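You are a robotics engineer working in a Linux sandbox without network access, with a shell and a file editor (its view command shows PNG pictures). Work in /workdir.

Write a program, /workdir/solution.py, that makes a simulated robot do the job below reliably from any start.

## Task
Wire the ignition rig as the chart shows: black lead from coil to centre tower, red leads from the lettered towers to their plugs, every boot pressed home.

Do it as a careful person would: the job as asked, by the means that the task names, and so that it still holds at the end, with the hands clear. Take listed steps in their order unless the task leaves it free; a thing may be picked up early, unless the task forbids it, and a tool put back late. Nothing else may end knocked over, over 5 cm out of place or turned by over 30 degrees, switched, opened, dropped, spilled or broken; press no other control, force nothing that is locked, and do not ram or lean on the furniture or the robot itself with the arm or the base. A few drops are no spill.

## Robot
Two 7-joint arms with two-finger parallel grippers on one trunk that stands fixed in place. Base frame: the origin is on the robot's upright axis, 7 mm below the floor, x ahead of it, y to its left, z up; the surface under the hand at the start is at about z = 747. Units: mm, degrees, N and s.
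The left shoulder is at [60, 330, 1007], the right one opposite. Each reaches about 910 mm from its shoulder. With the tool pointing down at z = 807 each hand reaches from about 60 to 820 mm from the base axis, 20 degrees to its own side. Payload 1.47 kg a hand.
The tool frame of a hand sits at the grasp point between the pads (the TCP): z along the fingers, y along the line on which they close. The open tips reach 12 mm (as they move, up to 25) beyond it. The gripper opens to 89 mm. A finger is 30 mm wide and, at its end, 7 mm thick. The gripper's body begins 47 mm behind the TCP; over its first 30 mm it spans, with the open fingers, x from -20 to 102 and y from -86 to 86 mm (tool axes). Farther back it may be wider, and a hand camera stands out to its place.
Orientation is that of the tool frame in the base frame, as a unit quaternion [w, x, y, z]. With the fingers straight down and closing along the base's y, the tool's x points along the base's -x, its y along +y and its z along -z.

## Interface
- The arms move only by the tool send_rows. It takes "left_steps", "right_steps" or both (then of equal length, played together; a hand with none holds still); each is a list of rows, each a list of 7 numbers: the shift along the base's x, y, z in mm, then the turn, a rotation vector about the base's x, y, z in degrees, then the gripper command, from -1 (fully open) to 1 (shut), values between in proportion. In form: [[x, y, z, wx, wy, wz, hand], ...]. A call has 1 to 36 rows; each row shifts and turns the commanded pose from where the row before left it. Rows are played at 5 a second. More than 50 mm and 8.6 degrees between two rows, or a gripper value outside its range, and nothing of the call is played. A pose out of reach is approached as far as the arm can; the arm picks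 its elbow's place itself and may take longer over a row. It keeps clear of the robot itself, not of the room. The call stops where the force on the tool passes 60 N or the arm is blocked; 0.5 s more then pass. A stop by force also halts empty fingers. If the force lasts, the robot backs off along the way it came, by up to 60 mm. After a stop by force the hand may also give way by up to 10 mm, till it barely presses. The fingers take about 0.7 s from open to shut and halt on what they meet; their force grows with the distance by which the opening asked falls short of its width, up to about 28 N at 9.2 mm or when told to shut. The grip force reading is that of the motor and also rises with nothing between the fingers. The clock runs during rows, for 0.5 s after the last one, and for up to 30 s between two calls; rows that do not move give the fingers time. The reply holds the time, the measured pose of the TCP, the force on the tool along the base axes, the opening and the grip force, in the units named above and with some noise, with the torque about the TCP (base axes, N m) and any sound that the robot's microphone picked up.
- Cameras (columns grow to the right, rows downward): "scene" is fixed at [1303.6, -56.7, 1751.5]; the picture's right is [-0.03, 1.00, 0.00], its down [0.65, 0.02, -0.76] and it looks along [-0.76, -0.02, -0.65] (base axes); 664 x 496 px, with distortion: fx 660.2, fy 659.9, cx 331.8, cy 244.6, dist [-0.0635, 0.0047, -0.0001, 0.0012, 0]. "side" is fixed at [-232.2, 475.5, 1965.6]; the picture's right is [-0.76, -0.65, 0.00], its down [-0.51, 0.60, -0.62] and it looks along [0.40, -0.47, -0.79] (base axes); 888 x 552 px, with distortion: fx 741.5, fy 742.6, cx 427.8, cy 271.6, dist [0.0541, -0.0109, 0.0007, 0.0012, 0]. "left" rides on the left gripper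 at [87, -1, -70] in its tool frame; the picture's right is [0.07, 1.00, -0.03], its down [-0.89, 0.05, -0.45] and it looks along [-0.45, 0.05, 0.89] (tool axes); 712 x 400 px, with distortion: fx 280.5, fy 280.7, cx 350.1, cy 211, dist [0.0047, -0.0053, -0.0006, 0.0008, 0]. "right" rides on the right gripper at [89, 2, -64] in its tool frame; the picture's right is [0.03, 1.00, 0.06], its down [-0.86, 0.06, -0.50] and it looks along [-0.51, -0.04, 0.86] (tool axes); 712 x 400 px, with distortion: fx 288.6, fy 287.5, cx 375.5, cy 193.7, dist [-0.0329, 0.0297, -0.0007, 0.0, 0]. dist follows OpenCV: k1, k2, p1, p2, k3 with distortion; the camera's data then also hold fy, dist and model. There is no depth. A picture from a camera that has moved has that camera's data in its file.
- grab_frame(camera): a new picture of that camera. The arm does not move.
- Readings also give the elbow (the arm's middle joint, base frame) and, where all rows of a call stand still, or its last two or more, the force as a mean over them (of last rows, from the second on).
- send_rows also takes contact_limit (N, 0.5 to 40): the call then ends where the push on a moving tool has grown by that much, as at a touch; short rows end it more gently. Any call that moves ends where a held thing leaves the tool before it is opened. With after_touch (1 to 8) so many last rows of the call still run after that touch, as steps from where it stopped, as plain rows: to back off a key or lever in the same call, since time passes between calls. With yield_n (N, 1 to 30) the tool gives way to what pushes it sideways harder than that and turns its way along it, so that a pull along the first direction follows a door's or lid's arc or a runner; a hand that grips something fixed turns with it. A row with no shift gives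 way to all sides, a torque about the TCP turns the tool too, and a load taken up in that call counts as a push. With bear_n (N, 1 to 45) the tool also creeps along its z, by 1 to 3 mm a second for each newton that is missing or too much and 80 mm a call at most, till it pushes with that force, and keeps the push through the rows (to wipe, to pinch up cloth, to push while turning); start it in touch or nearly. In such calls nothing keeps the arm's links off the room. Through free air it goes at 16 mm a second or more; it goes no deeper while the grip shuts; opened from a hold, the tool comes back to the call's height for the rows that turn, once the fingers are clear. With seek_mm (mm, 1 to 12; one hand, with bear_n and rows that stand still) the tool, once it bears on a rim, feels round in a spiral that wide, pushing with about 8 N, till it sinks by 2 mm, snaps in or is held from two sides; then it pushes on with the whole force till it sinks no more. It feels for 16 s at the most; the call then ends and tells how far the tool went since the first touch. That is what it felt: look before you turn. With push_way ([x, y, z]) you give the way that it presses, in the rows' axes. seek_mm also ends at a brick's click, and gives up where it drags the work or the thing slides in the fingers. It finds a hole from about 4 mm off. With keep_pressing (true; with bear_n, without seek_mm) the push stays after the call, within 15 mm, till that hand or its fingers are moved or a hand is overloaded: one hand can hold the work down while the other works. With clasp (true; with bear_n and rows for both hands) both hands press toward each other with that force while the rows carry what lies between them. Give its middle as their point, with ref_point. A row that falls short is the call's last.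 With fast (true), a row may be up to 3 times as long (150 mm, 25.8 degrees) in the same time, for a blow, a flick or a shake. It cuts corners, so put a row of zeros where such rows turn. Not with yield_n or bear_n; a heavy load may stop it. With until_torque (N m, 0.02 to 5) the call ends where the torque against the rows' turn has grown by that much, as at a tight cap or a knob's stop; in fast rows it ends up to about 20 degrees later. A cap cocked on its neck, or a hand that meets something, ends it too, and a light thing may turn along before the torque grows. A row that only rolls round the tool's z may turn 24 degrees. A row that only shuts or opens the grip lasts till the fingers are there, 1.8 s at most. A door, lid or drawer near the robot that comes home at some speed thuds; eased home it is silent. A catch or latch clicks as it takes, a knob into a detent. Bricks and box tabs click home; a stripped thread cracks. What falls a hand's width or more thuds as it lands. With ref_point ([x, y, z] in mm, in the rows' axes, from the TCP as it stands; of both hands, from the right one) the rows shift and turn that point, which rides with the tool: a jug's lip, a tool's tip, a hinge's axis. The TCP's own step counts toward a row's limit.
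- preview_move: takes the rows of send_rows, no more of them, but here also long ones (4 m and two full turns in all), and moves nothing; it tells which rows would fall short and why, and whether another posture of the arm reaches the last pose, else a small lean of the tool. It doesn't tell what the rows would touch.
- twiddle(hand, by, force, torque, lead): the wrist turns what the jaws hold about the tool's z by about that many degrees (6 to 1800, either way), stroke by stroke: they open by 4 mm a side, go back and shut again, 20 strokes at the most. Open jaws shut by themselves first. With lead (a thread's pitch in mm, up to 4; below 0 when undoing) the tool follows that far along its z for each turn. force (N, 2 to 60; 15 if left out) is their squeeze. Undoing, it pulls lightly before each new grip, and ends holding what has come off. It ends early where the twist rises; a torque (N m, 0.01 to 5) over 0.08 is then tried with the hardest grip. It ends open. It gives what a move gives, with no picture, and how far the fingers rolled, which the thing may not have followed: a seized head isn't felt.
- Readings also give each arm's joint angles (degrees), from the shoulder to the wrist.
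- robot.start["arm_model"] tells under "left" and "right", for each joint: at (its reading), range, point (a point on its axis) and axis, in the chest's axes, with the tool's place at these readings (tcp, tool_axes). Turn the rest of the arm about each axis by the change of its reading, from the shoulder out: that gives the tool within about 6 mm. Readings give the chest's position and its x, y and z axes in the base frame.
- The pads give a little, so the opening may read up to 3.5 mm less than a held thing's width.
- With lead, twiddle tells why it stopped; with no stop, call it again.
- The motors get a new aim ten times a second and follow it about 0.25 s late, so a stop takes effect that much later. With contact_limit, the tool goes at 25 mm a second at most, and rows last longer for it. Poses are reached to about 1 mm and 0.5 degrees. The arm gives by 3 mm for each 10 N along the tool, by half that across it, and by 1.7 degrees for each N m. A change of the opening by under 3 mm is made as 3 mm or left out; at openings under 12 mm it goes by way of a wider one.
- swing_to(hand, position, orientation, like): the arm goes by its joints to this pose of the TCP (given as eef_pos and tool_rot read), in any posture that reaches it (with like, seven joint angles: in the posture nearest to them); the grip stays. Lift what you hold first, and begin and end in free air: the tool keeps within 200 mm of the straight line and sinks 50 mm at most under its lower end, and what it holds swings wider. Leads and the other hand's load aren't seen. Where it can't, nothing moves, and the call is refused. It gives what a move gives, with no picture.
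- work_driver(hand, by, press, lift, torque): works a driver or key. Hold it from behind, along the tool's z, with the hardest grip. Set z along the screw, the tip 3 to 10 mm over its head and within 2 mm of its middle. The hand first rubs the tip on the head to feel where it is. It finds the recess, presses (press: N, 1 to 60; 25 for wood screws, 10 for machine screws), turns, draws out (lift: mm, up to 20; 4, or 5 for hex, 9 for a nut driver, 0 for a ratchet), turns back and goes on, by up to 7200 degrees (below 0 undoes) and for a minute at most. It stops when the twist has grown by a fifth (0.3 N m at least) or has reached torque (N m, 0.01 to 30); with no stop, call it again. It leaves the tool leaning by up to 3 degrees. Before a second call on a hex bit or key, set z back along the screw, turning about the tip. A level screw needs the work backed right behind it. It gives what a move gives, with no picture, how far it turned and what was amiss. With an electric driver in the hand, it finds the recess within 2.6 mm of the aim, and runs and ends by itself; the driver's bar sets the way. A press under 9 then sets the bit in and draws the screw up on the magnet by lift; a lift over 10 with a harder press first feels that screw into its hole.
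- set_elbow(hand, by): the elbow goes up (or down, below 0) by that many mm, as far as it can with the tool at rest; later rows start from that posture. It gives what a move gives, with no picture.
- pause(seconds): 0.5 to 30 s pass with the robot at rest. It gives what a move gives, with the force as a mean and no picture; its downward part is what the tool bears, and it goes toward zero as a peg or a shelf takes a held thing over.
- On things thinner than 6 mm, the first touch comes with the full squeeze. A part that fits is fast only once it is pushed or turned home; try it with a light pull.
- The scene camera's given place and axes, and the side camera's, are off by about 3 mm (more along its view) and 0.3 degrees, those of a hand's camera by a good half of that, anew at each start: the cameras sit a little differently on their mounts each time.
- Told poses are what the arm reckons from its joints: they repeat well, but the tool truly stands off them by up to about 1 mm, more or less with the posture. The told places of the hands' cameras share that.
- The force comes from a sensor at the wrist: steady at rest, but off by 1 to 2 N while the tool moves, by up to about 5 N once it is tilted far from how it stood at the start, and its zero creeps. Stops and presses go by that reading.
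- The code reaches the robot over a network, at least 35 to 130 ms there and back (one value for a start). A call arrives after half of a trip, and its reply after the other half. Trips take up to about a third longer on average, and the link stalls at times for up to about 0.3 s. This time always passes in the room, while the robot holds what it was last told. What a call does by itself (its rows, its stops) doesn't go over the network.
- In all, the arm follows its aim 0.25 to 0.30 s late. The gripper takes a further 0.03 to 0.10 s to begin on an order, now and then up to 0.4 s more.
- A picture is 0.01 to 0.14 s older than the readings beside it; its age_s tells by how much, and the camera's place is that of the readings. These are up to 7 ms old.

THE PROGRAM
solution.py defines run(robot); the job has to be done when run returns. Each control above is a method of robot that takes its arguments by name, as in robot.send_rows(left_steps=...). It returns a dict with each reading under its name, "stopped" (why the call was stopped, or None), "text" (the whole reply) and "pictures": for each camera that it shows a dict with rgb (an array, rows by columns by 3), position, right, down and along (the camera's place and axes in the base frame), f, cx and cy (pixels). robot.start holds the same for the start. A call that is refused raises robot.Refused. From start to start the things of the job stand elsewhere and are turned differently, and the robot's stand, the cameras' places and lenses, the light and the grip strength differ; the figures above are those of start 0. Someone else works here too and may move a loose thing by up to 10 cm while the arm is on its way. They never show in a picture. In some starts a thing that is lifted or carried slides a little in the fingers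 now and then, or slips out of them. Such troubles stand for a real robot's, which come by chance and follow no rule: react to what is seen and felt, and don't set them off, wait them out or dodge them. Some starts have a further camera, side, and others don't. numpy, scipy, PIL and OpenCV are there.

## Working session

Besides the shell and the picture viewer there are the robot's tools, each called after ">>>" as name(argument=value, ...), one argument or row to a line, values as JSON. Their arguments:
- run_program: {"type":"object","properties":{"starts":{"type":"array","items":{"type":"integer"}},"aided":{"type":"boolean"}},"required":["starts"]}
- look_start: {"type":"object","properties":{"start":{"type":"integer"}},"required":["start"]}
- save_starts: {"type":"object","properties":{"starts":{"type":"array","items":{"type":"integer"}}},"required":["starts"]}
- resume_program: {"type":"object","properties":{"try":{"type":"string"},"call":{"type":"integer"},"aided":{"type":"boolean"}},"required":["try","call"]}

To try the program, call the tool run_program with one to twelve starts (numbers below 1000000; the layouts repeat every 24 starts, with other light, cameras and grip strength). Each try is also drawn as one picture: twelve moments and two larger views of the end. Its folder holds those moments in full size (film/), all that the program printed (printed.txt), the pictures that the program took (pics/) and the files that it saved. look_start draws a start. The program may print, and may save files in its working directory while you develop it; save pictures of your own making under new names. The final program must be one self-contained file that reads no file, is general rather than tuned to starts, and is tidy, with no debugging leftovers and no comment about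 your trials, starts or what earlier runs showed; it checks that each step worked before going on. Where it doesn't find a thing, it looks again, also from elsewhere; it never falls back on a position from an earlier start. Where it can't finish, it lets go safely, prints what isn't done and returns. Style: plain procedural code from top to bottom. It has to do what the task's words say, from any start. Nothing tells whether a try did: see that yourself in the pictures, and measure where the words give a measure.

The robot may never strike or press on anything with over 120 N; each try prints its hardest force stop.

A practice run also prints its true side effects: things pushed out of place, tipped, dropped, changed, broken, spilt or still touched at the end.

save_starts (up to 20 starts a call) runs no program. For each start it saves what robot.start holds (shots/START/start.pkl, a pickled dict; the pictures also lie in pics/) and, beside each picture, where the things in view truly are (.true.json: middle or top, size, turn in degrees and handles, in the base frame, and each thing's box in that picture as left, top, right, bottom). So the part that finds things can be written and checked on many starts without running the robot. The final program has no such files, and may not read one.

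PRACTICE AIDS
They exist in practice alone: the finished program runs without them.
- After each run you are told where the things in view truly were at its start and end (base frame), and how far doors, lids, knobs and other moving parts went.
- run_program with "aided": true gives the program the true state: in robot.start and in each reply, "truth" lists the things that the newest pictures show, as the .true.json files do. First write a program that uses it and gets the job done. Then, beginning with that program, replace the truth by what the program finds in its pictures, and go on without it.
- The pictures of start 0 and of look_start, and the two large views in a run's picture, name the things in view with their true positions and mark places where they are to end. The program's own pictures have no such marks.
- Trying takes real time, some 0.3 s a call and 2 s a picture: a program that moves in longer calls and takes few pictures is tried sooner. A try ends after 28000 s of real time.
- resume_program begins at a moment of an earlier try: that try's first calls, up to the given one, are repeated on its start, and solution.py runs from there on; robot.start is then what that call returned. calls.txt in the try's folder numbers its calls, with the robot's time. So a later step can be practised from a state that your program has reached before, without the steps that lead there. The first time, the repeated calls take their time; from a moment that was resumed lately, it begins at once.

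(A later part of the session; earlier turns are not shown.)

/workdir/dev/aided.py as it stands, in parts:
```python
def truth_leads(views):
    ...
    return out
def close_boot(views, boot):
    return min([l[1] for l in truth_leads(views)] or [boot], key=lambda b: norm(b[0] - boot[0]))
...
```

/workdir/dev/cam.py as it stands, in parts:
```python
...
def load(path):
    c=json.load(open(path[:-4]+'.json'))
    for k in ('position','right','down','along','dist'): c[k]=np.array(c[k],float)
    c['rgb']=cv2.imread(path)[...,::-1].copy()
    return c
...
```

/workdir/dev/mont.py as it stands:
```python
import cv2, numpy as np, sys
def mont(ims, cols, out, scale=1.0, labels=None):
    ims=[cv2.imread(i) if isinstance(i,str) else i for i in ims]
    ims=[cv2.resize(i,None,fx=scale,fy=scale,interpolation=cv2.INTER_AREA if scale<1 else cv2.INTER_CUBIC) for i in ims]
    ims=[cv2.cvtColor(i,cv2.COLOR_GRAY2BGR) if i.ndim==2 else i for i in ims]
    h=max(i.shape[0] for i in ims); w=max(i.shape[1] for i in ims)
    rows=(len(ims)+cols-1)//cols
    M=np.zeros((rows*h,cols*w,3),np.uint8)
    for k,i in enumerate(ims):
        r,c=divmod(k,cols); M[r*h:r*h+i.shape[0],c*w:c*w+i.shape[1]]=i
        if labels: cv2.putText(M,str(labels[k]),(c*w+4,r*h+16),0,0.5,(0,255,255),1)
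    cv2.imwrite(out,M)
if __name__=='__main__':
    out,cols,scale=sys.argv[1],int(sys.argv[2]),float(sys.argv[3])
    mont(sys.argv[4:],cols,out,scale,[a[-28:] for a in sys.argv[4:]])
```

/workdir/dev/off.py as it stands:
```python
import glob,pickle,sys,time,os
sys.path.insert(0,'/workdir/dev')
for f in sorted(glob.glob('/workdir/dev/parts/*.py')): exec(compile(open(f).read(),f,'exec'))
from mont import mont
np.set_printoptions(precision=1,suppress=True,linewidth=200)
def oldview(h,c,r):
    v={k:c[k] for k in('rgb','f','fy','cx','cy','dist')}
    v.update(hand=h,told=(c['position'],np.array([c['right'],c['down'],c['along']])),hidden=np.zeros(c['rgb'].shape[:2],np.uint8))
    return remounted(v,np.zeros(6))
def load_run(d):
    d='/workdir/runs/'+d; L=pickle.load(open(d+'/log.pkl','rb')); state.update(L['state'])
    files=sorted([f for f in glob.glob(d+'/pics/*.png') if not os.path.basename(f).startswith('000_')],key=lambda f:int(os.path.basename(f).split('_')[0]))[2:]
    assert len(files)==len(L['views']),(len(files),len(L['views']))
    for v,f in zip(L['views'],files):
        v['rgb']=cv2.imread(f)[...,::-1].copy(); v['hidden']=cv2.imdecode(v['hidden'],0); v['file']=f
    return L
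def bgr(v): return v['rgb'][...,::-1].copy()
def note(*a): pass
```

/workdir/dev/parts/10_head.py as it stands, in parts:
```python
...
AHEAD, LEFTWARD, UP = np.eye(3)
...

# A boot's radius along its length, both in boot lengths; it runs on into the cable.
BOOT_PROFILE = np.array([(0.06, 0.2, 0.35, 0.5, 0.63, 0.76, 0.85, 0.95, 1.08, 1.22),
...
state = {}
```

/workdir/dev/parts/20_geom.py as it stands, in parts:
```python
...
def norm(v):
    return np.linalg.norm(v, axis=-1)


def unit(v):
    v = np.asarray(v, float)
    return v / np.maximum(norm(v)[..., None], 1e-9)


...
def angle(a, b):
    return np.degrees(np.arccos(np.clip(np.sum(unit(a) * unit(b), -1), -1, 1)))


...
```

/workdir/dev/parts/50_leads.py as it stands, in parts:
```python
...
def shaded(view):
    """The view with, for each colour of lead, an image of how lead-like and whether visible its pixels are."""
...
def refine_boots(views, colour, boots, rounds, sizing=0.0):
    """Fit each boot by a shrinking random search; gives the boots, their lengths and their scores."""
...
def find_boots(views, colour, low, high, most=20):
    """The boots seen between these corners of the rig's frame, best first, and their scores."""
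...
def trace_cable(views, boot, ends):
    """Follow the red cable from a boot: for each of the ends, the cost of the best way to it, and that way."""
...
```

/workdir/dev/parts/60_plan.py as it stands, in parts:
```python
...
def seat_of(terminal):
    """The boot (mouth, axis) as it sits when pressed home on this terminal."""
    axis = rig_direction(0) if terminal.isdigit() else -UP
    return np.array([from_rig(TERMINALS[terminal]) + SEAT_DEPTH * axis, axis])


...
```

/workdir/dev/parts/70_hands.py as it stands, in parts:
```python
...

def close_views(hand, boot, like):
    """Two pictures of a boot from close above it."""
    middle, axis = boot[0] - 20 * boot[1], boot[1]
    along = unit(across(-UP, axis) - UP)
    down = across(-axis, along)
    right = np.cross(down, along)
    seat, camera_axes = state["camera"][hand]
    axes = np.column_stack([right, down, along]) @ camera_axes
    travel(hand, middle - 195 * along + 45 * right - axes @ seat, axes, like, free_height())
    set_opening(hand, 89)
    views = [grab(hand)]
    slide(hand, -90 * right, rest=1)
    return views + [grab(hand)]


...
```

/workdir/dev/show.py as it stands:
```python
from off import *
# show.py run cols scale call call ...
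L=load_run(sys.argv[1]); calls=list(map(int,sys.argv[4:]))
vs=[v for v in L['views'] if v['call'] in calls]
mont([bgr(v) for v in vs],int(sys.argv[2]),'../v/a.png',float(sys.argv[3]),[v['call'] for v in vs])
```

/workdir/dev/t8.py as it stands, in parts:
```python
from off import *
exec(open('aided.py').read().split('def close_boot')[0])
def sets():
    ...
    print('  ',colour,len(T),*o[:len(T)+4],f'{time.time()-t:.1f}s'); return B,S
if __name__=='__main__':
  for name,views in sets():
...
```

```bash
cd /workdir/dev && cat > t10.py <<'E'
from off import *
exec(open('aided.py').read().split('def close_boot')[0])
def groups(L,key):
    out=[];prev=None
    for v in L['views']:
        if key in v['where']:
            if prev is not None and v['index']==prev+1: out[-1].append(v)
            else: out.append([v])
            prev=v['index']
    return out
def true_len(views):
    return {t['name'][:3]:t['size'] for v in views for t in v['truth'] if 'boot' in t['name']}
if __name__=='__main__':
  rng=np.random.default_rng(1)
  for d in sys.argv[1:]:
    L=load_run(d); state['boot length']=46.5; print(d,true_len(L['views']))
    for g in groups(L,'close_views'):
        nxt=L['views'][g[-1]['index']+1]
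        T=truth_leads(g); l=min(T,key=lambda l:norm(l[1][0]-nxt['tool'][0])); colour='red' if l[0]=='red' else 'black'; b=l[1]
        views=[shaded(v) for v in g]
        t=time.time()
        guess=np.array([b[0]+rng.normal(size=3)*3,unit(b[1]+rng.normal(size=3)*0.08)])
        B,Ls,S=refine_boots(views,colour,np.repeat(guess[None],4,0),25,0.5)
        i=S.argmax(); e=B[i,0]-b[0]; side=unit(np.cross(b[1],UP)); up=np.cross(side,b[1])
        print(' ',g[0]['call'],g[0]['hand'],colour,'err along/side/up',np.array([e@b[1],e@side,e@up]),'ang',np.degrees([B[i,1]@side,B[i,1]@up]),'len',Ls.round(1),'S %.2f'%S[i],'spread %.1f'%norm(B[:,0]-B[i,0]).max(),'%.1fs'%(time.time()-t))
E
python3 t10.py 010_start15 010_start2 010_start4 010_start6
```

```text
010_start15 {'bla': [19.0, 19.0, 48.0], 'red': [19.0, 19.0, 48.0]}
  66 left black err along/side/up [0.4 0.8 0.7] ang [1.2 1.5] len [48.4 48.2 49.  48. ] S 0.82 spread 0.4 0.1s
  88 right black err along/side/up [-0.   0.1 -0.3] ang [0.7 1.4] len [47.8 47.1 47.4 47.2] S 0.92 spread 1.5 0.1s
  149 right red err along/side/up [-0.2 -0.5  0.2] ang [-1.4  1.8] len [49.8 49.3 49.8 49.2] S 0.87 spread 0.9 0.1s
  192 right red err along/side/up [-0.   0.  -0.8] ang [-0.7  0.4] len [50.2 49.8 50.1 49.7] S 0.86 spread 1.0 0.1s
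  236 right red err along/side/up [-0.1  0.9 -1. ] ang [1.1 1. ] len [50.5 50.  50.  49.8] S 0.87 spread 1.2 0.1s
  281 right red err along/side/up [ 0.1 -0.7  1.6] ang [-1.5  3.2] len [50.2 49.5 49.5 49.5] S 0.85 spread 1.8 0.1s
  328 left red err along/side/up [ 0.7 -0.4  0.4] ang [-0.6  0.7] len [50.9 50.3 50.6 50.2] S 0.87 spread 1.2 0.0s
  381 right red err along/side/up [-0.3  1.2  4.8] ang [0.9 4.1] len [51.  50.4 50.8 50.1] S 0.87 spread 2.0 0.0s
  432 right red err along/side/up [ 0.3 -1.   1.7] ang [-2.3  1.7] len [50.2 49.9 50.  49.3] S 0.87 spread 0.8 0.0s
  478 left red err along/side/up [ 0.7 -0.8  0.5] ang [-1.6  2. ] len [51.  50.7 50.8 50. ] S 0.86 spread 2.3 0.0s
010_start2 {'bla': [17.0, 17.0, 45.0], 'red': [17.0, 17.0, 45.0]}
  70 left black err along/side/up [-0.1  0.4  0.6] ang [ 0.4 -1.4] len [44.1 43.4 44.4 43.9] S 0.90 spread 1.6 0.0s
  91 right black err along/side/up [ 0.3 -0.2  1.1] ang [ 0.2 -0. ] len [44.1 43.1 43.8 43.4] S 0.91 spread 1.0 0.0s
  160 right red err along/side/up [ 0.2  1.3 -0.1] ang [ 0.7 -0. ] len [46.6 46.1 46.7 46.3] S 0.85 spread 0.9 0.0s
  205 right red err along/side/up [1.  0.1 0.5] ang [0.1 1.4] len [46.6 46.  46.4 45.7] S 0.77 spread 1.0 0.0s
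  249 right red err along/side/up [0.5 1.  1. ] ang [1.5 1. ] len [47.4 46.7 47.2 46.7] S 0.84 spread 0.4 0.0s
  293 right red err along/side/up [-0.5  0.3  5.4] ang [0.8 3.9] len [48.3 47.8 48.2 47.6] S 0.79 spread 4.4 0.0s
010_start4 {'bla': [19.0, 19.0, 50.0], 'red': [19.0, 19.0, 50.0]}
  69 left black err along/side/up [0.  0.7 1.1] ang [0.9 2.1] len [49.1 48.5 48.7 48.5] S 0.89 spread 0.6 0.0s
  91 right black err along/side/up [-0.4 -0.3 -0.1] ang [0.2 0.9] len [48.  47.1 47.8 47. ] S 0.92 spread 1.4 0.0s
  160 right red err along/side/up [ 0.1 -0.4 -0.6] ang [-0.3  1.5] len [51.5 51.2 51.7 51.3] S 0.87 spread 1.1 0.0s
  204 right red err along/side/up [ 0.6 -0.4 -0.7] ang [-0.3  1.4] len [51.6 51.1 51.3 51.1] S 0.85 spread 0.8 0.0s
  248 right red err along/side/up [ 0.8  0.1 -0.8] ang [-0.3  1.5] len [51.5 50.7 50.8 50.6] S 0.86 spread 1.6 0.0s
  291 right red err along/side/up [-0.1 -0.6  0.7] ang [-0.   3.4] len [50.6 50.4 50.8 50. ] S 0.86 spread 1.7 0.0s
  341 right red err along/side/up [ 0.9 -0.5  0.3] ang [-0.8  2.3] len [52.2 51.8 51.9 51.2] S 0.86 spread 1.3 0.0s
  392 left red err along/side/up [ 1.1 -0.9  1.4] ang [-1.1  2.9] len [51.8 51.5 51.5 51. ] S 0.86 spread 1.0 0.0s
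  450 right red err along/side/up [ 0.4 -0.8 -1.7] ang [-1.   1.1] len [52.  51.5 51.7 51.3] S 0.74 spread 1.3 0.0s
010_start6 {'bla': [17.0, 17.0, 44.0], 'red': [17.0, 17.0, 44.0]}
  72 left black err along/side/up [0.2 1.5 2.6] ang [0.5 1. ] len [45.1 44.6 44.9 45. ] S 0.71 spread 0.7 0.0s
  93 right black err along/side/up [-0.9 -0.9  0.4] ang [-0.1 -4.8] len [43.1 42.4 43.2 43.1] S 0.89 spread 1.1 0.0s
  167 right red err along/side/up [ 1.2 -0.9  0.3] ang [-0.8  0.9] len [47.4 46.6 47.  46.9] S 0.88 spread 0.4 0.0s
  216 right red err along/side/up [ 1.5 -0.1 -0.4] ang [-0.4  0.8] len [47.  46.4 47.  46.6] S 0.88 spread 0.7 0.0s
  263 right red err along/side/up [ 1.4 -0.6 -1.9] ang [-0.2  0.3] len [45.6 45.3 45.8 45.7] S 0.85 spread 1.2 0.0s
  312 right red err along/side/up [ 0.9 -0.8  0.1] ang [-1.5  1.5] len [46.9 46.1 46.8 46.1] S 0.87 spread 1.4 0.0s
  363 left red err along/side/up [ 0.8 -0.   0.4] ang [-1.1  0.5] len [46.6 46.5 47.  46.5] S 0.87 spread 1.1 0.0s
  416 left red err along/side/up [0.8 1.  3.7] ang [-0.5  4.5] len [45.9 44.9 46.8 46.7] S 0.85 spread 3.6 0.0s
  470 right red err along/side/up [0.5 0.1 0.4] ang [-1.4  1. ] len [48.2 47.5 47.6 47.5] S 0.86 spread 0.8 0.0s
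  533 left red err along/side/up [ 1.  -0.1  0.4] ang [-1.3  1.3] len [46.5 46.3 46.7 46. ] S 0.85 spread 0.8 0.0s
```

```bash
cd /workdir/dev && python3 show.py 010_start15 3 0.7 66 68 75 88 90 97 149 151 158 328 330 337
```

```text
(no output)
```

View /workdir/v/a.png

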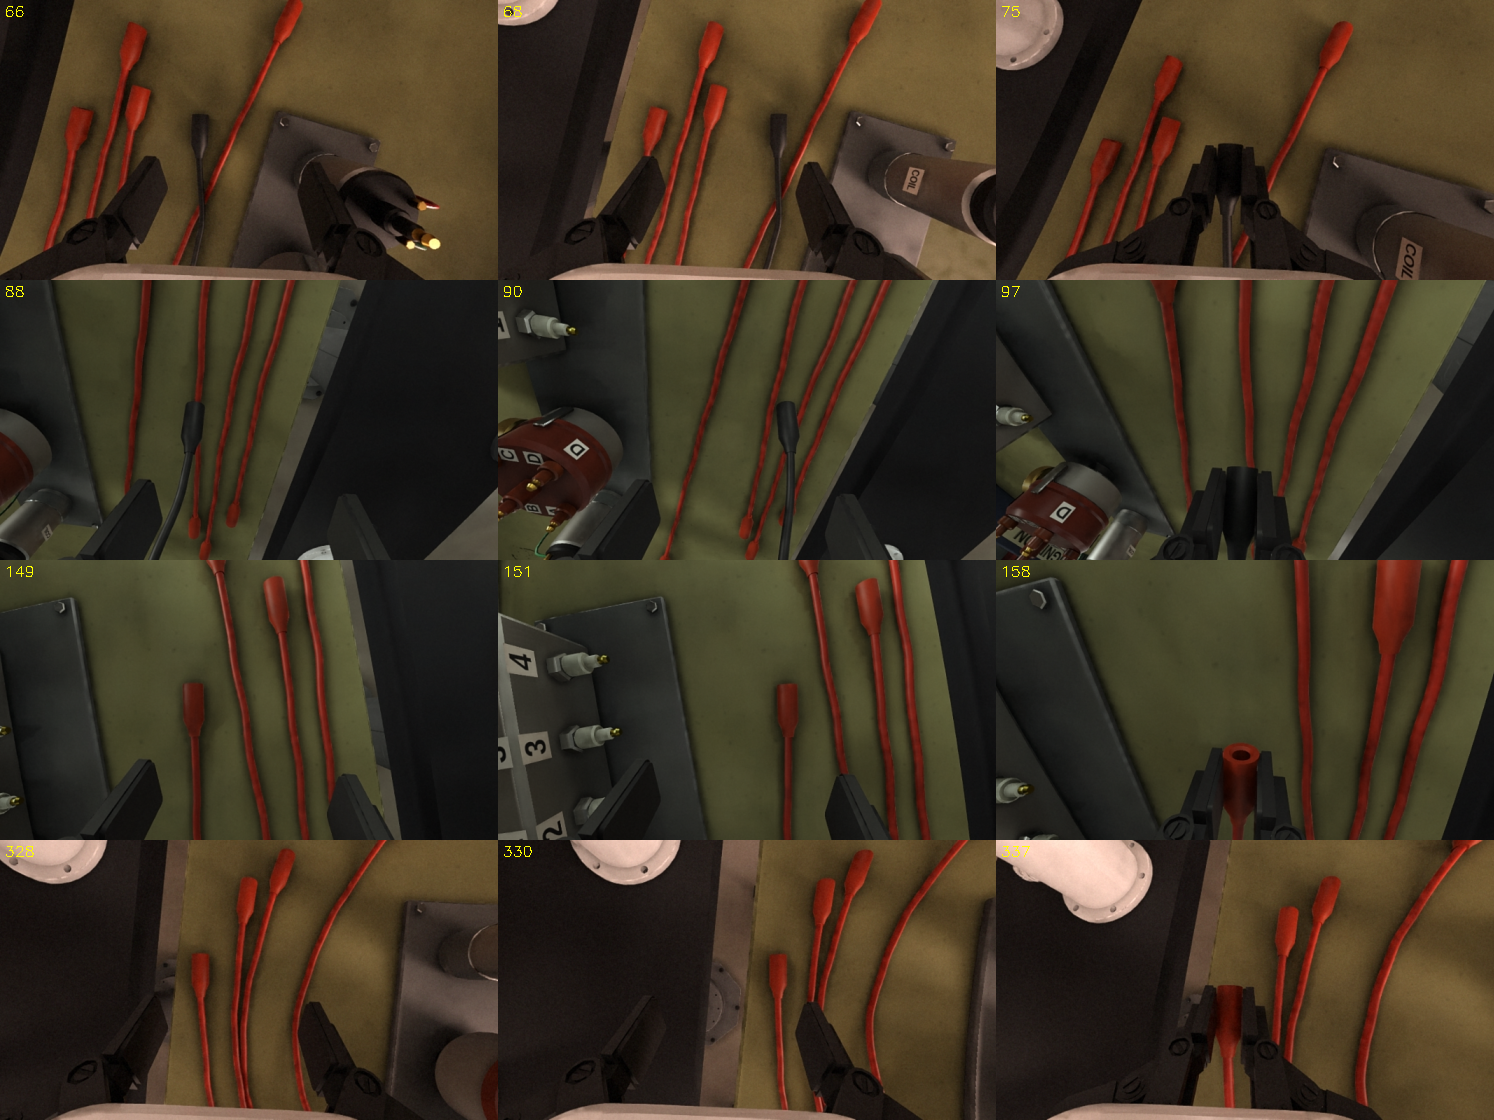

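```bash
cd /workdir/dev && cat > t11.py <<'E'
from t10 import *
for d in sys.argv[1:]:
    L=load_run(d); state['boot length']=46.5; print(d)
    for g in groups(L,'survey'):
        views=[shaded(v) for v in g]; wired=g[0]['wired']
        T=[l for l in truth_leads(g) if l[0]=='red']
        free=[l for l in T if all(norm(l[1][0]-seat_of(w)[0])>10 for w in wired)]
        t=time.time(); B,S=find_boots(views,'red',(-480,-540,0),(80,480,130),20); o=[]; ids=[]
        for b,s in zip(B,S):
            if any(norm(b[0]-20*b[1]-seat_of(w)[0]+20*seat_of(w)[1])<25 for w in wired): ids.append(-2); continue
            e=[norm(b[0]-x[1][0]) for x in free] or [99]; i=np.argmin(e)
            if e[i]<10 and angle(b[1],free[i][1][1])<40: o.append(f'{s:.2f}({e[i]:.0f},{angle(b[1],free[i][1][1]):.0f})'); ids.append(i)
            else:
                ids.append(-1)
                if s>0.45: o.append(f'X{s:.2f}[{e[i]:.0f}]')
        ids=np.array(ids); keep=np.flatnonzero((ids!=-2)&(S>0.4))
        print(' ',g[0]['call'],len(g),'free',len(free),'found',len(set(ids[ids>=0])),*o)
        tr=[]
        ends=np.array(list(B[keep])+[seat_of(w) for w in wired if w in 'ABCD']); names=list(ids[keep])+[w for w in wired if w in 'ABCD']
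        for p in '1234':
            if p in wired:
                c,w=trace_cable(views,seat_of(p),ends); o=np.argsort(c)
                true=[i for i,l in enumerate(free) if norm(l[2]-seat_of(p)[0]+43*seat_of(p)[1]).min()<15]
                tr.append(f'{p}(true {true}): {names[o[0]]}:{c[o[0]]:.0f} {names[o[1]]}:{c[o[1]]:.0f} |')
        if tr: print('       ',*tr)
E
python3 t11.py 010_start15 010_start2 > /tmp/a.txt & python3 t11.py 010_start4 010_start6 > /tmp/b.txt; wait; cat /tmp/a.txt /tmp/b.txt
```

```text
010_start15
  52 4 free 8 found 8 0.76(2,4) 0.75(1,5) 0.74(2,2) 0.73(4,3) 0.72(3,4) 0.72(4,5) 0.70(1,6) 0.68(1,3) X0.64[12] X0.49[43] X0.46[43] X0.45[40]
  136 4 free 8 found 8 0.80(2,5) 0.80(2,2) 0.80(2,4) 0.78(2,3) 0.77(1,4) 0.77(1,5) 0.76(2,8) X0.64[22] X0.57[15] 0.50(6,3) X0.47[37] X0.46[37]
  179 4 free 7 found 7 0.80(2,5) 0.79(1,4) 0.78(2,4) 0.78(1,4) 0.77(1,6) 0.75(2,8) X0.65[24] 0.65(8,4) X0.51[13] X0.48[38] X0.47[39]
        1(true [0]): 0:6 -1:51 |
  223 4 free 6 found 6 0.81(2,6) 0.79(1,4) 0.78(1,2) X0.74[319] 0.71(2,9) 0.71(2,8) 0.66(6,5) X0.66[24] X0.55[42] X0.52[196] X0.52[19] X0.48[39]
        1(true [0]): 0:5 -1:49 | 2(true [1]): 1:6 3:7 |
  268 4 free 5 found 5 0.78(2,6) 0.77(1,3) 0.76(1,4) X0.72[400] X0.72[377] 0.69(2,6) 0.65(5,7) X0.65[25] X0.56[388] X0.55[141] X0.53[129] X0.51[236] X0.48[251] X0.46[107]
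        1(true [0]): 0:5 4:99 | 2(true [1]): 1:5 2:18 | 3(true [2]): 2:6 1:20 |
  314 4 free 4 found 4 0.78(2,1) 0.74(1,4) X0.72[374] 0.71(1,4) X0.69[405] X0.68[439] 0.67(4,10) X0.59[384] X0.51[411] X0.51[129] X0.50[116] X0.47[187] X0.47[230] X0.46[171] X0.46[127] X0.46[211]
        1(true [0]): 0:6 3:99 | 2(true [1]): 1:6 2:20 | 3(true [2]): 2:6 1:17 | 4(true [3]): 3:6 -1:37 |
  364 4 free 3 found 3 0.73(2,4) 0.72(1,4) X0.71[405] X0.69[443] 0.68(3,9) X0.56[483] X0.55[416] X0.51[300] X0.51[187] X0.50[264] X0.50[451] X0.49[206] X0.47[315] X0.46[172]
        1(true [0]): 0:6 1:99 | 2(true [1]): 1:6 2:17 | 3(true [2]): 2:6 1:19 | 4(true []): C:11 0:99 |
  415 4 free 2 found 2 0.71(3,8) 0.69(3,6) X0.68[424] X0.68[413] X0.61[455] X0.58[498] X0.50[463]
        1(true [0]): 0:6 1:99 | 2(true [1]): 1:6 0:99 | 3(true []): B:12 1:22 | 4(true []): C:10 B:21 |
  465 4 free 1 found 1 0.74(1,5) X0.65[456] X0.57[487] X0.57[443] X0.51[537] X0.49[498]
        1(true [0]): 0:6 -1:99 | 2(true []): D:10 C:16 | 3(true []): B:16 D:24 | 4(true []): D:11 C:12 |
  510 4 free 0 found 0 X0.60[99] X0.57[99] X0.53[99] X0.51[99] X0.47[99] X0.46[99]
        1(true []): A:11 C:18 | 2(true []): D:9 C:16 | 3(true []): B:17 D:22 | 4(true []): C:11 D:15 |
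010_start2
  57 4 free 8 found 8 0.81(1,2) 0.81(1,2) 0.81(1,2) 0.76(1,3) 0.66(2,1) 0.63(4,2) 0.60(2,1) 0.59(5,3)
  148 4 free 8 found 6 0.83(2,2) 0.81(1,1) 0.80(0,1) 0.72(1,2) 0.68(1,2) 0.66(2,1) X0.55[10] X0.52[21]
  193 4 free 7 found 6 0.82(1,1) 0.80(0,1) 0.79(1,2) 0.67(1,3) 0.66(2,1) 0.66(3,5) X0.59[164] X0.56[18] X0.52[162] X0.49[127]
        1(true [0]): 0:7 6:29 |
  237 4 free 7 found 6 0.82(1,2) 0.82(0,1) 0.72(1,4) 0.67(3,2) 0.67(1,3) X0.59[348] X0.55[67] X0.53[248] X0.52[21] 0.49(2,20)
        1(true [0]): 0:6 6:99 | 2(true [1, 2]): 1:9 4:10 |
  281 4 free 6 found 5 0.82(2,1) 0.70(1,1) 0.63(1,1) X0.62[370] X0.61[345] 0.60(4,6) 0.53(3,9) X0.50[239] X0.50[254] X0.50[234] X0.50[147] X0.48[250] X0.47[237] X0.47[126] X0.46[165] X0.45[179]
        1(true [0]): 0:6 1:65 | 2(true [1]): 1:6 5:10 | 3(true [2]): 2:6 1:13 |
010_start4
  57 4 free 8 found 7 0.76(3,4) 0.74(3,9) 0.74(2,3) 0.74(3,5) 0.71(1,3) 0.70(3,2) 0.59(2,2) X0.58[15] X0.49[184] X0.49[89] X0.47[105] X0.47[197]
  148 4 free 8 found 7 0.76(5,7) 0.74(4,9) 0.74(1,6) 0.74(2,4) 0.72(3,3) 0.71(1,4) 0.59(2,4) X0.51[24] X0.50[21] X0.47[175] X0.47[91]
  192 4 free 7 found 6 0.79(7,10) 0.75(2,7) 0.74(2,5) 0.72(2,2) 0.57(1,3) 0.56(3,5) X0.53[19] X0.52[108] X0.50[23] X0.49[191] X0.48[172] X0.48[90] X0.45[152] X0.45[44]
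        1(true [0]): 4:7 -1:7 |
  236 4 free 6 found 5 0.78(7,10) 0.75(2,5) 0.74(2,4) 0.72(2,5) 0.71(2,2) X0.69[280] X0.50[56] X0.48[97] X0.46[91]
        1(true [0]): 0:6 3:6 | 2(true [1]): 1:6 3:32 |
  279 4 free 5 found 4 0.76(1,6) 0.72(2,5) X0.67[370] X0.66[385] 0.64(5,11) X0.64[403] 0.56(2,2) X0.55[125] X0.55[21] X0.51[57] X0.49[106]
        1(true [0]): 0:6 1:37 | 2(true [1]): 1:6 2:24 | 3(true [2]): 2:6 -1:30 |
  326 4 free 4 found 4 0.77(2,4) 0.75(2,5) 0.74(2,4) X0.73[421] X0.73[390] X0.70[400] 0.70(4,9) X0.69[457] X0.61[429] X0.58[134] X0.52[122] X0.49[52]
        1(true [0]): 0:6 -1:22 | 2(true [1]): 1:6 2:45 | 3(true [2]): 2:6 -1:31 | 4(true [3]): 3:7 -1:46 |
  380 4 free 3 found 3 0.77(1,4) 0.75(2,5) X0.74[439] X0.73[401] 0.71(4,8) X0.70[413] X0.64[479] X0.63[446] X0.57[173] X0.49[52] X0.48[155]
        1(true [0]): 0:6 1:33 | 2(true [1]): 1:6 2:40 | 3(true [2]): 2:6 -1:34 | 4(true []): C:13 0:99 |
  434 4 free 3 found 2 X0.72[436] X0.71[394] 0.69(2,2) X0.64[408] 0.63(3,5) X0.63[478] X0.60[443] X0.55[230] X0.55[17] X0.54[336] X0.52[64] X0.47[51]
        1(true [0]): 0:6 -1:59 | 2(true [1]): 2:17 -1:27 | 3(true [2]): 2:6 -1:6 | 4(true []): C:12 B:25 |
010_start6
  60 4 free 8 found 8 0.82(4,4) 0.81(2,2) 0.78(2,2) 0.77(2,2) 0.77(1,2) 0.74(3,2) 0.74(2,1) 0.72(3,3)
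  151 4 free 8 found 8 0.84(2,1) 0.84(3,3) 0.82(1,1) 0.81(1,2) 0.79(2,2) 0.77(2,1) 0.75(3,0) 0.73(2,2)
  200 4 free 7 found 7 0.84(1,1) 0.84(2,2) 0.80(1,3) 0.79(2,3) 0.76(2,0) 0.73(3,3) 0.57(1,3) X0.52[35]
        1(true [4]): 4:6 6:17 |
  247 4 free 6 found 5 0.83(1,2) 0.83(2,2) 0.78(2,2) 0.75(2,3) 0.72(3,2) X0.63[278] X0.53[42] X0.46[60]
        1(true [3]): 3:6 -1:42 | 2(true [0]): 0:6 5:21 |
  295 4 free 5 found 5 0.83(2,2) 0.83(2,1) 0.78(2,2) 0.73(3,7) X0.66[278] X0.65[258] X0.48[207] X0.48[90] X0.48[200] X0.47[146] X0.46[162] X0.46[202] X0.46[224] X0.45[148] 0.44(6,22)
        1(true [2]): 2:6 0:35 | 2(true [0]): 0:6 2:51 | 3(true [1]): 1:7 -1:50 |
  347 4 free 4 found 4 0.82(2,2) 0.79(1,1) 0.76(2,2) 0.73(2,2) X0.65[379] X0.65[411] X0.61[446]
        1(true [2]): 2:6 0:59 | 2(true [0]): 0:6 2:48 | 3(true [1]): 1:6 0:62 | 4(true [3]): 3:7 1:98 |
  400 4 free 3 found 3 0.82(3,2) 0.76(3,5) 0.73(2,3) X0.65[425] X0.64[386] X0.53[466] X0.46[397]
        1(true [2]): 2:6 0:61 | 2(true [0]): 0:6 2:51 | 3(true [1]): 1:6 0:65 | 4(true []): C:12 2:99 |
  450 4 free 2 found 2 0.82(3,2) 0.73(1,2) X0.64[470] X0.58[425] X0.52[514] X0.46[466] X0.46[473]
        1(true [1]): 1:6 -1:44 | 2(true [0]): 0:6 1:52 | 3(true []): B:11 0:21 | 4(true []): C:9 B:19 |
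  517 4 free 2 found 2 0.82(2,1) X0.64[521] X0.59[475] 0.55(5,13) 0.54(7,1) X0.51[556] X0.46[14]
        1(true [1]): 1:6 -1:40 | 2(true [0]): 0:7 -1:7 | 3(true []): B:12 -1:14 | 4(true []): C:12 B:16 |
  567 4 free 1 found 1 X0.59[530] X0.58[497] 0.56(7,8) X0.52[557] X0.47[14] X0.47[529] X0.46[12]
        1(true []): A:9 D:16 | 2(true [0]): -1:7 0:8 | 3(true []): B:10 A:32 | 4(true []): B:13 C:13 |
```

```bash
cd /workdir/dev && cat > t12.py <<'E'
from t10 import *
# t12.py run call [run call ...] : survey views
ims=[];lab=[]
for d,c in zip(sys.argv[1::2],sys.argv[2::2]):
    L=load_run(d)
    for g in groups(L,'survey'):
        if g[0]['call']==int(c): ims+=[bgr(v) for v in g]; lab+=[f'{d} {v["call"]}' for v in g]
mont(ims,4,'../v/a.png',0.66,lab)
E
python3 t12.py 010_start15 136 010_start2 148 010_start4 236 010_start4 434 010_start6 517
```

```text
(no output)
```

View /workdir/v/a.png

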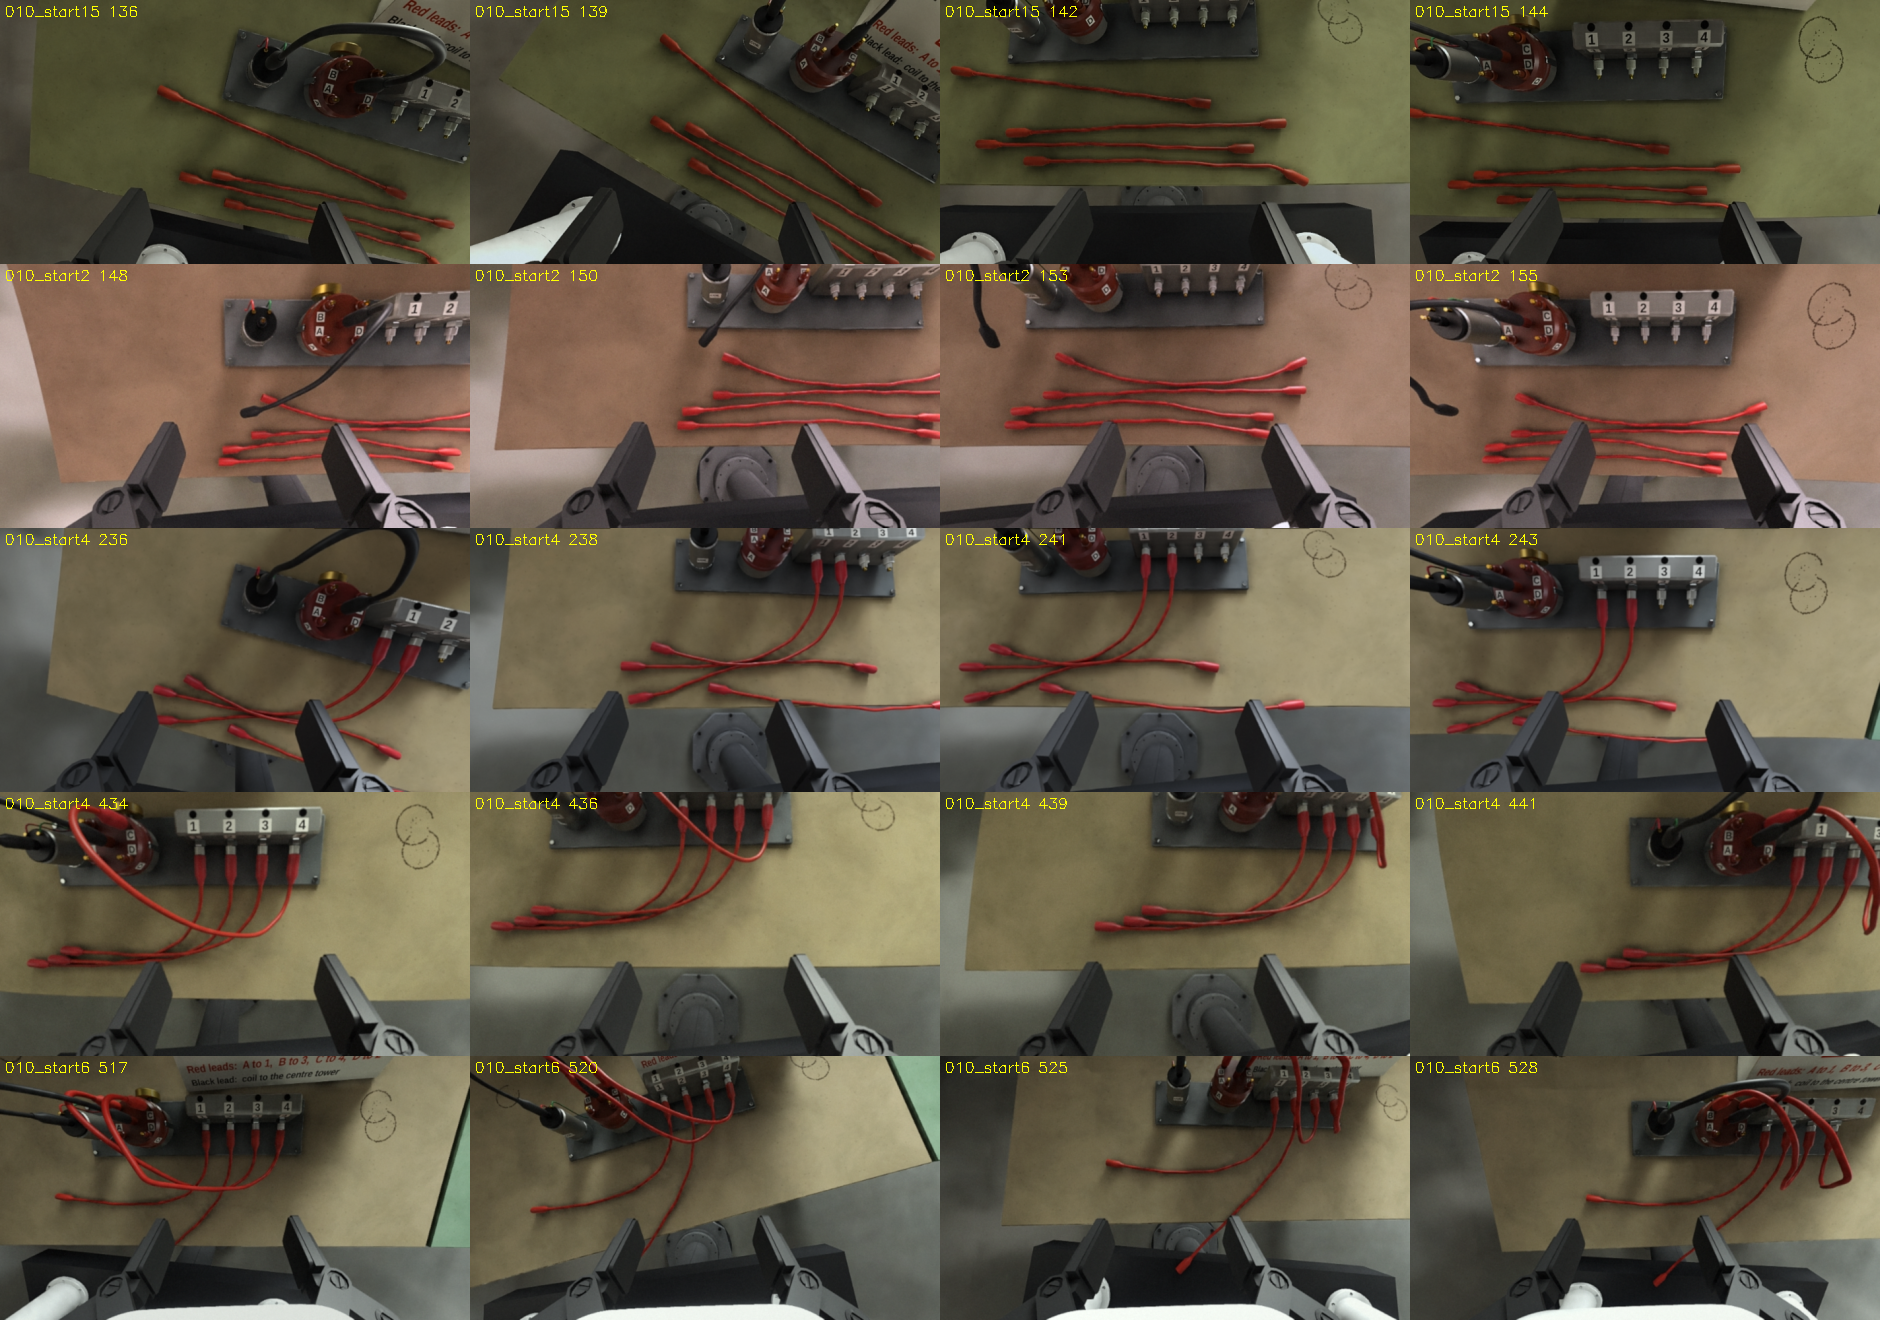

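```bash
cd /workdir/dev && cat > t13.py <<'E'
from t10 import *
ims=[];lab=[]
for d,c in zip(sys.argv[1::2],sys.argv[2::2]):
    L=load_run(d)
    for g in groups(L,'close_views'):
        if g[0]['call']==int(c):
            print(d,c,norm(g[0]['position']-g[1]['position']))
            g=g+L['views'][g[-1]['index']+1:g[-1]['index']+3]
            ims+=[bgr(v)[60:400,160:560] for v in g]; lab+=[f'{d} {v["call"]}' for v in g]
mont(ims,4,'../v/a.png',1.0,lab)
E
python3 t13.py 010_start15 381 010_start2 293 010_start6 416 010_start4 450; grep -n "^38[0-4] " ../runs/010_start15/moves.txt | cut -c1-200
python3 - <<'E'
import json,glob,numpy as np
for d in sorted(glob.glob('/workdir/shots/*')):
    f=glob.glob(d+'/pics/*scene*.true.json') or glob.glob(d+'/*scene*.true.json')
    T=json.load(open(f[0])); T=T if isinstance(T,list) else T.get('things',T)
    o=[]
    for t in T:
        if 'corners' in t and 'lead' in t['name']:
            o.append((t['name'][:3],len(t['corners'])))
    print(d[-3:],[t['size'] for t in T if 'boot' in t['name']][0],o[:2]); 
print(T[0])
E
```

```text
010_start15 381 89.55859652176349
010_start2 293 90.46524261731885
010_start6 416 90.0936744656353
010_start4 450 89.79897353972108
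281:380 t=471.7 send_rows right [0. 0. 0. 0. 0. 0.] {} -> [337.0, 214.6, 849.1] F[0.3, 0.2, 0.2] w88.9 q[ 61  22   2 118  24  13 -44]  
282:382 t=473.4 send_rows right [-89.9   4.1   0.    0.    0.    0. ] {} -> [246.9, 218.2, 848.8] F[0.1, 0.1, 0.7] w88.9 q[ 75  17  -2 127  18   8 -29]  
283:384 t=474.7 send_rows right [0. 0. 0. 0. 0. 0.] {} -> [247.2, 218.3, 849.0] F[0.3, 0.1, 0.2] w33.1 q[ 74  17  -2 127  18   8 -29]  
s/0 [19.0, 19.0, 50.0] [('bla', 4), ('red', 4)]
s/1 [19.0, 19.0, 48.0] [('bla', 4), ('red', 4)]
/10 [18.0, 18.0, 45.0] [('bla', 4), ('red', 4)]
/11 [19.0, 19.0, 49.0] [('bla', 4), ('red', 4)]
/13 [19.0, 19.0, 49.0] [('bla', 4), ('red', 4)]
/14 [17.0, 17.0, 44.0] [('bla', 4), ('red', 4)]
/15 [19.0, 19.0, 48.0] [('bla', 4), ('red', 4)]
/16 [19.0, 19.0, 48.0] [('bla', 4), ('red', 4)]
/17 [19.0, 19.0, 49.0] [('bla', 4), ('red', 4)]
/18 [17.0, 17.0, 43.0] [('bla', 4), ('red', 4)]
/19 [18.0, 18.0, 46.0] [('bla', 4), ('red', 4)]
s/2 [17.0, 17.0, 45.0] [('bla', 4), ('red', 4)]
/20 [19.0, 19.0, 49.0] [('bla', 4), ('red', 4)]
/21 [17.0, 17.0, 43.0] [('bla', 4), ('red', 4)]
/22 [19.0, 19.0, 49.0] [('bla', 4), ('red', 4)]
s/3 [18.0, 18.0, 46.0] [('bla', 4), ('red', 4)]
s/4 [19.0, 19.0, 50.0] [('bla', 4), ('red', 4)]
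s/5 [19.0, 19.0, 49.0] [('bla', 4), ('red', 4)]
s/6 [17.0, 17.0, 44.0] [('bla', 4), ('red', 4)]
s/7 [18.0, 18.0, 46.0] [('bla', 4), ('red', 4)]
s/8 [19.0, 19.0, 47.0] [('bla', 4), ('red', 4)]
s/9 [18.0, 18.0, 46.0] [('bla', 4), ('red', 4)]
{'name': 'black ignition lead', 'centre': [504.0, 66.0, 737.0], 'corners': [[491.0, 195.0, 740.0], [523.0, -63.0, 740.0], [523.0, -63.0, 740.0], [491.0, 195.0, 740.0]], 'top_z': 740.0, 'box': [355, 185, 389, 273]}
```

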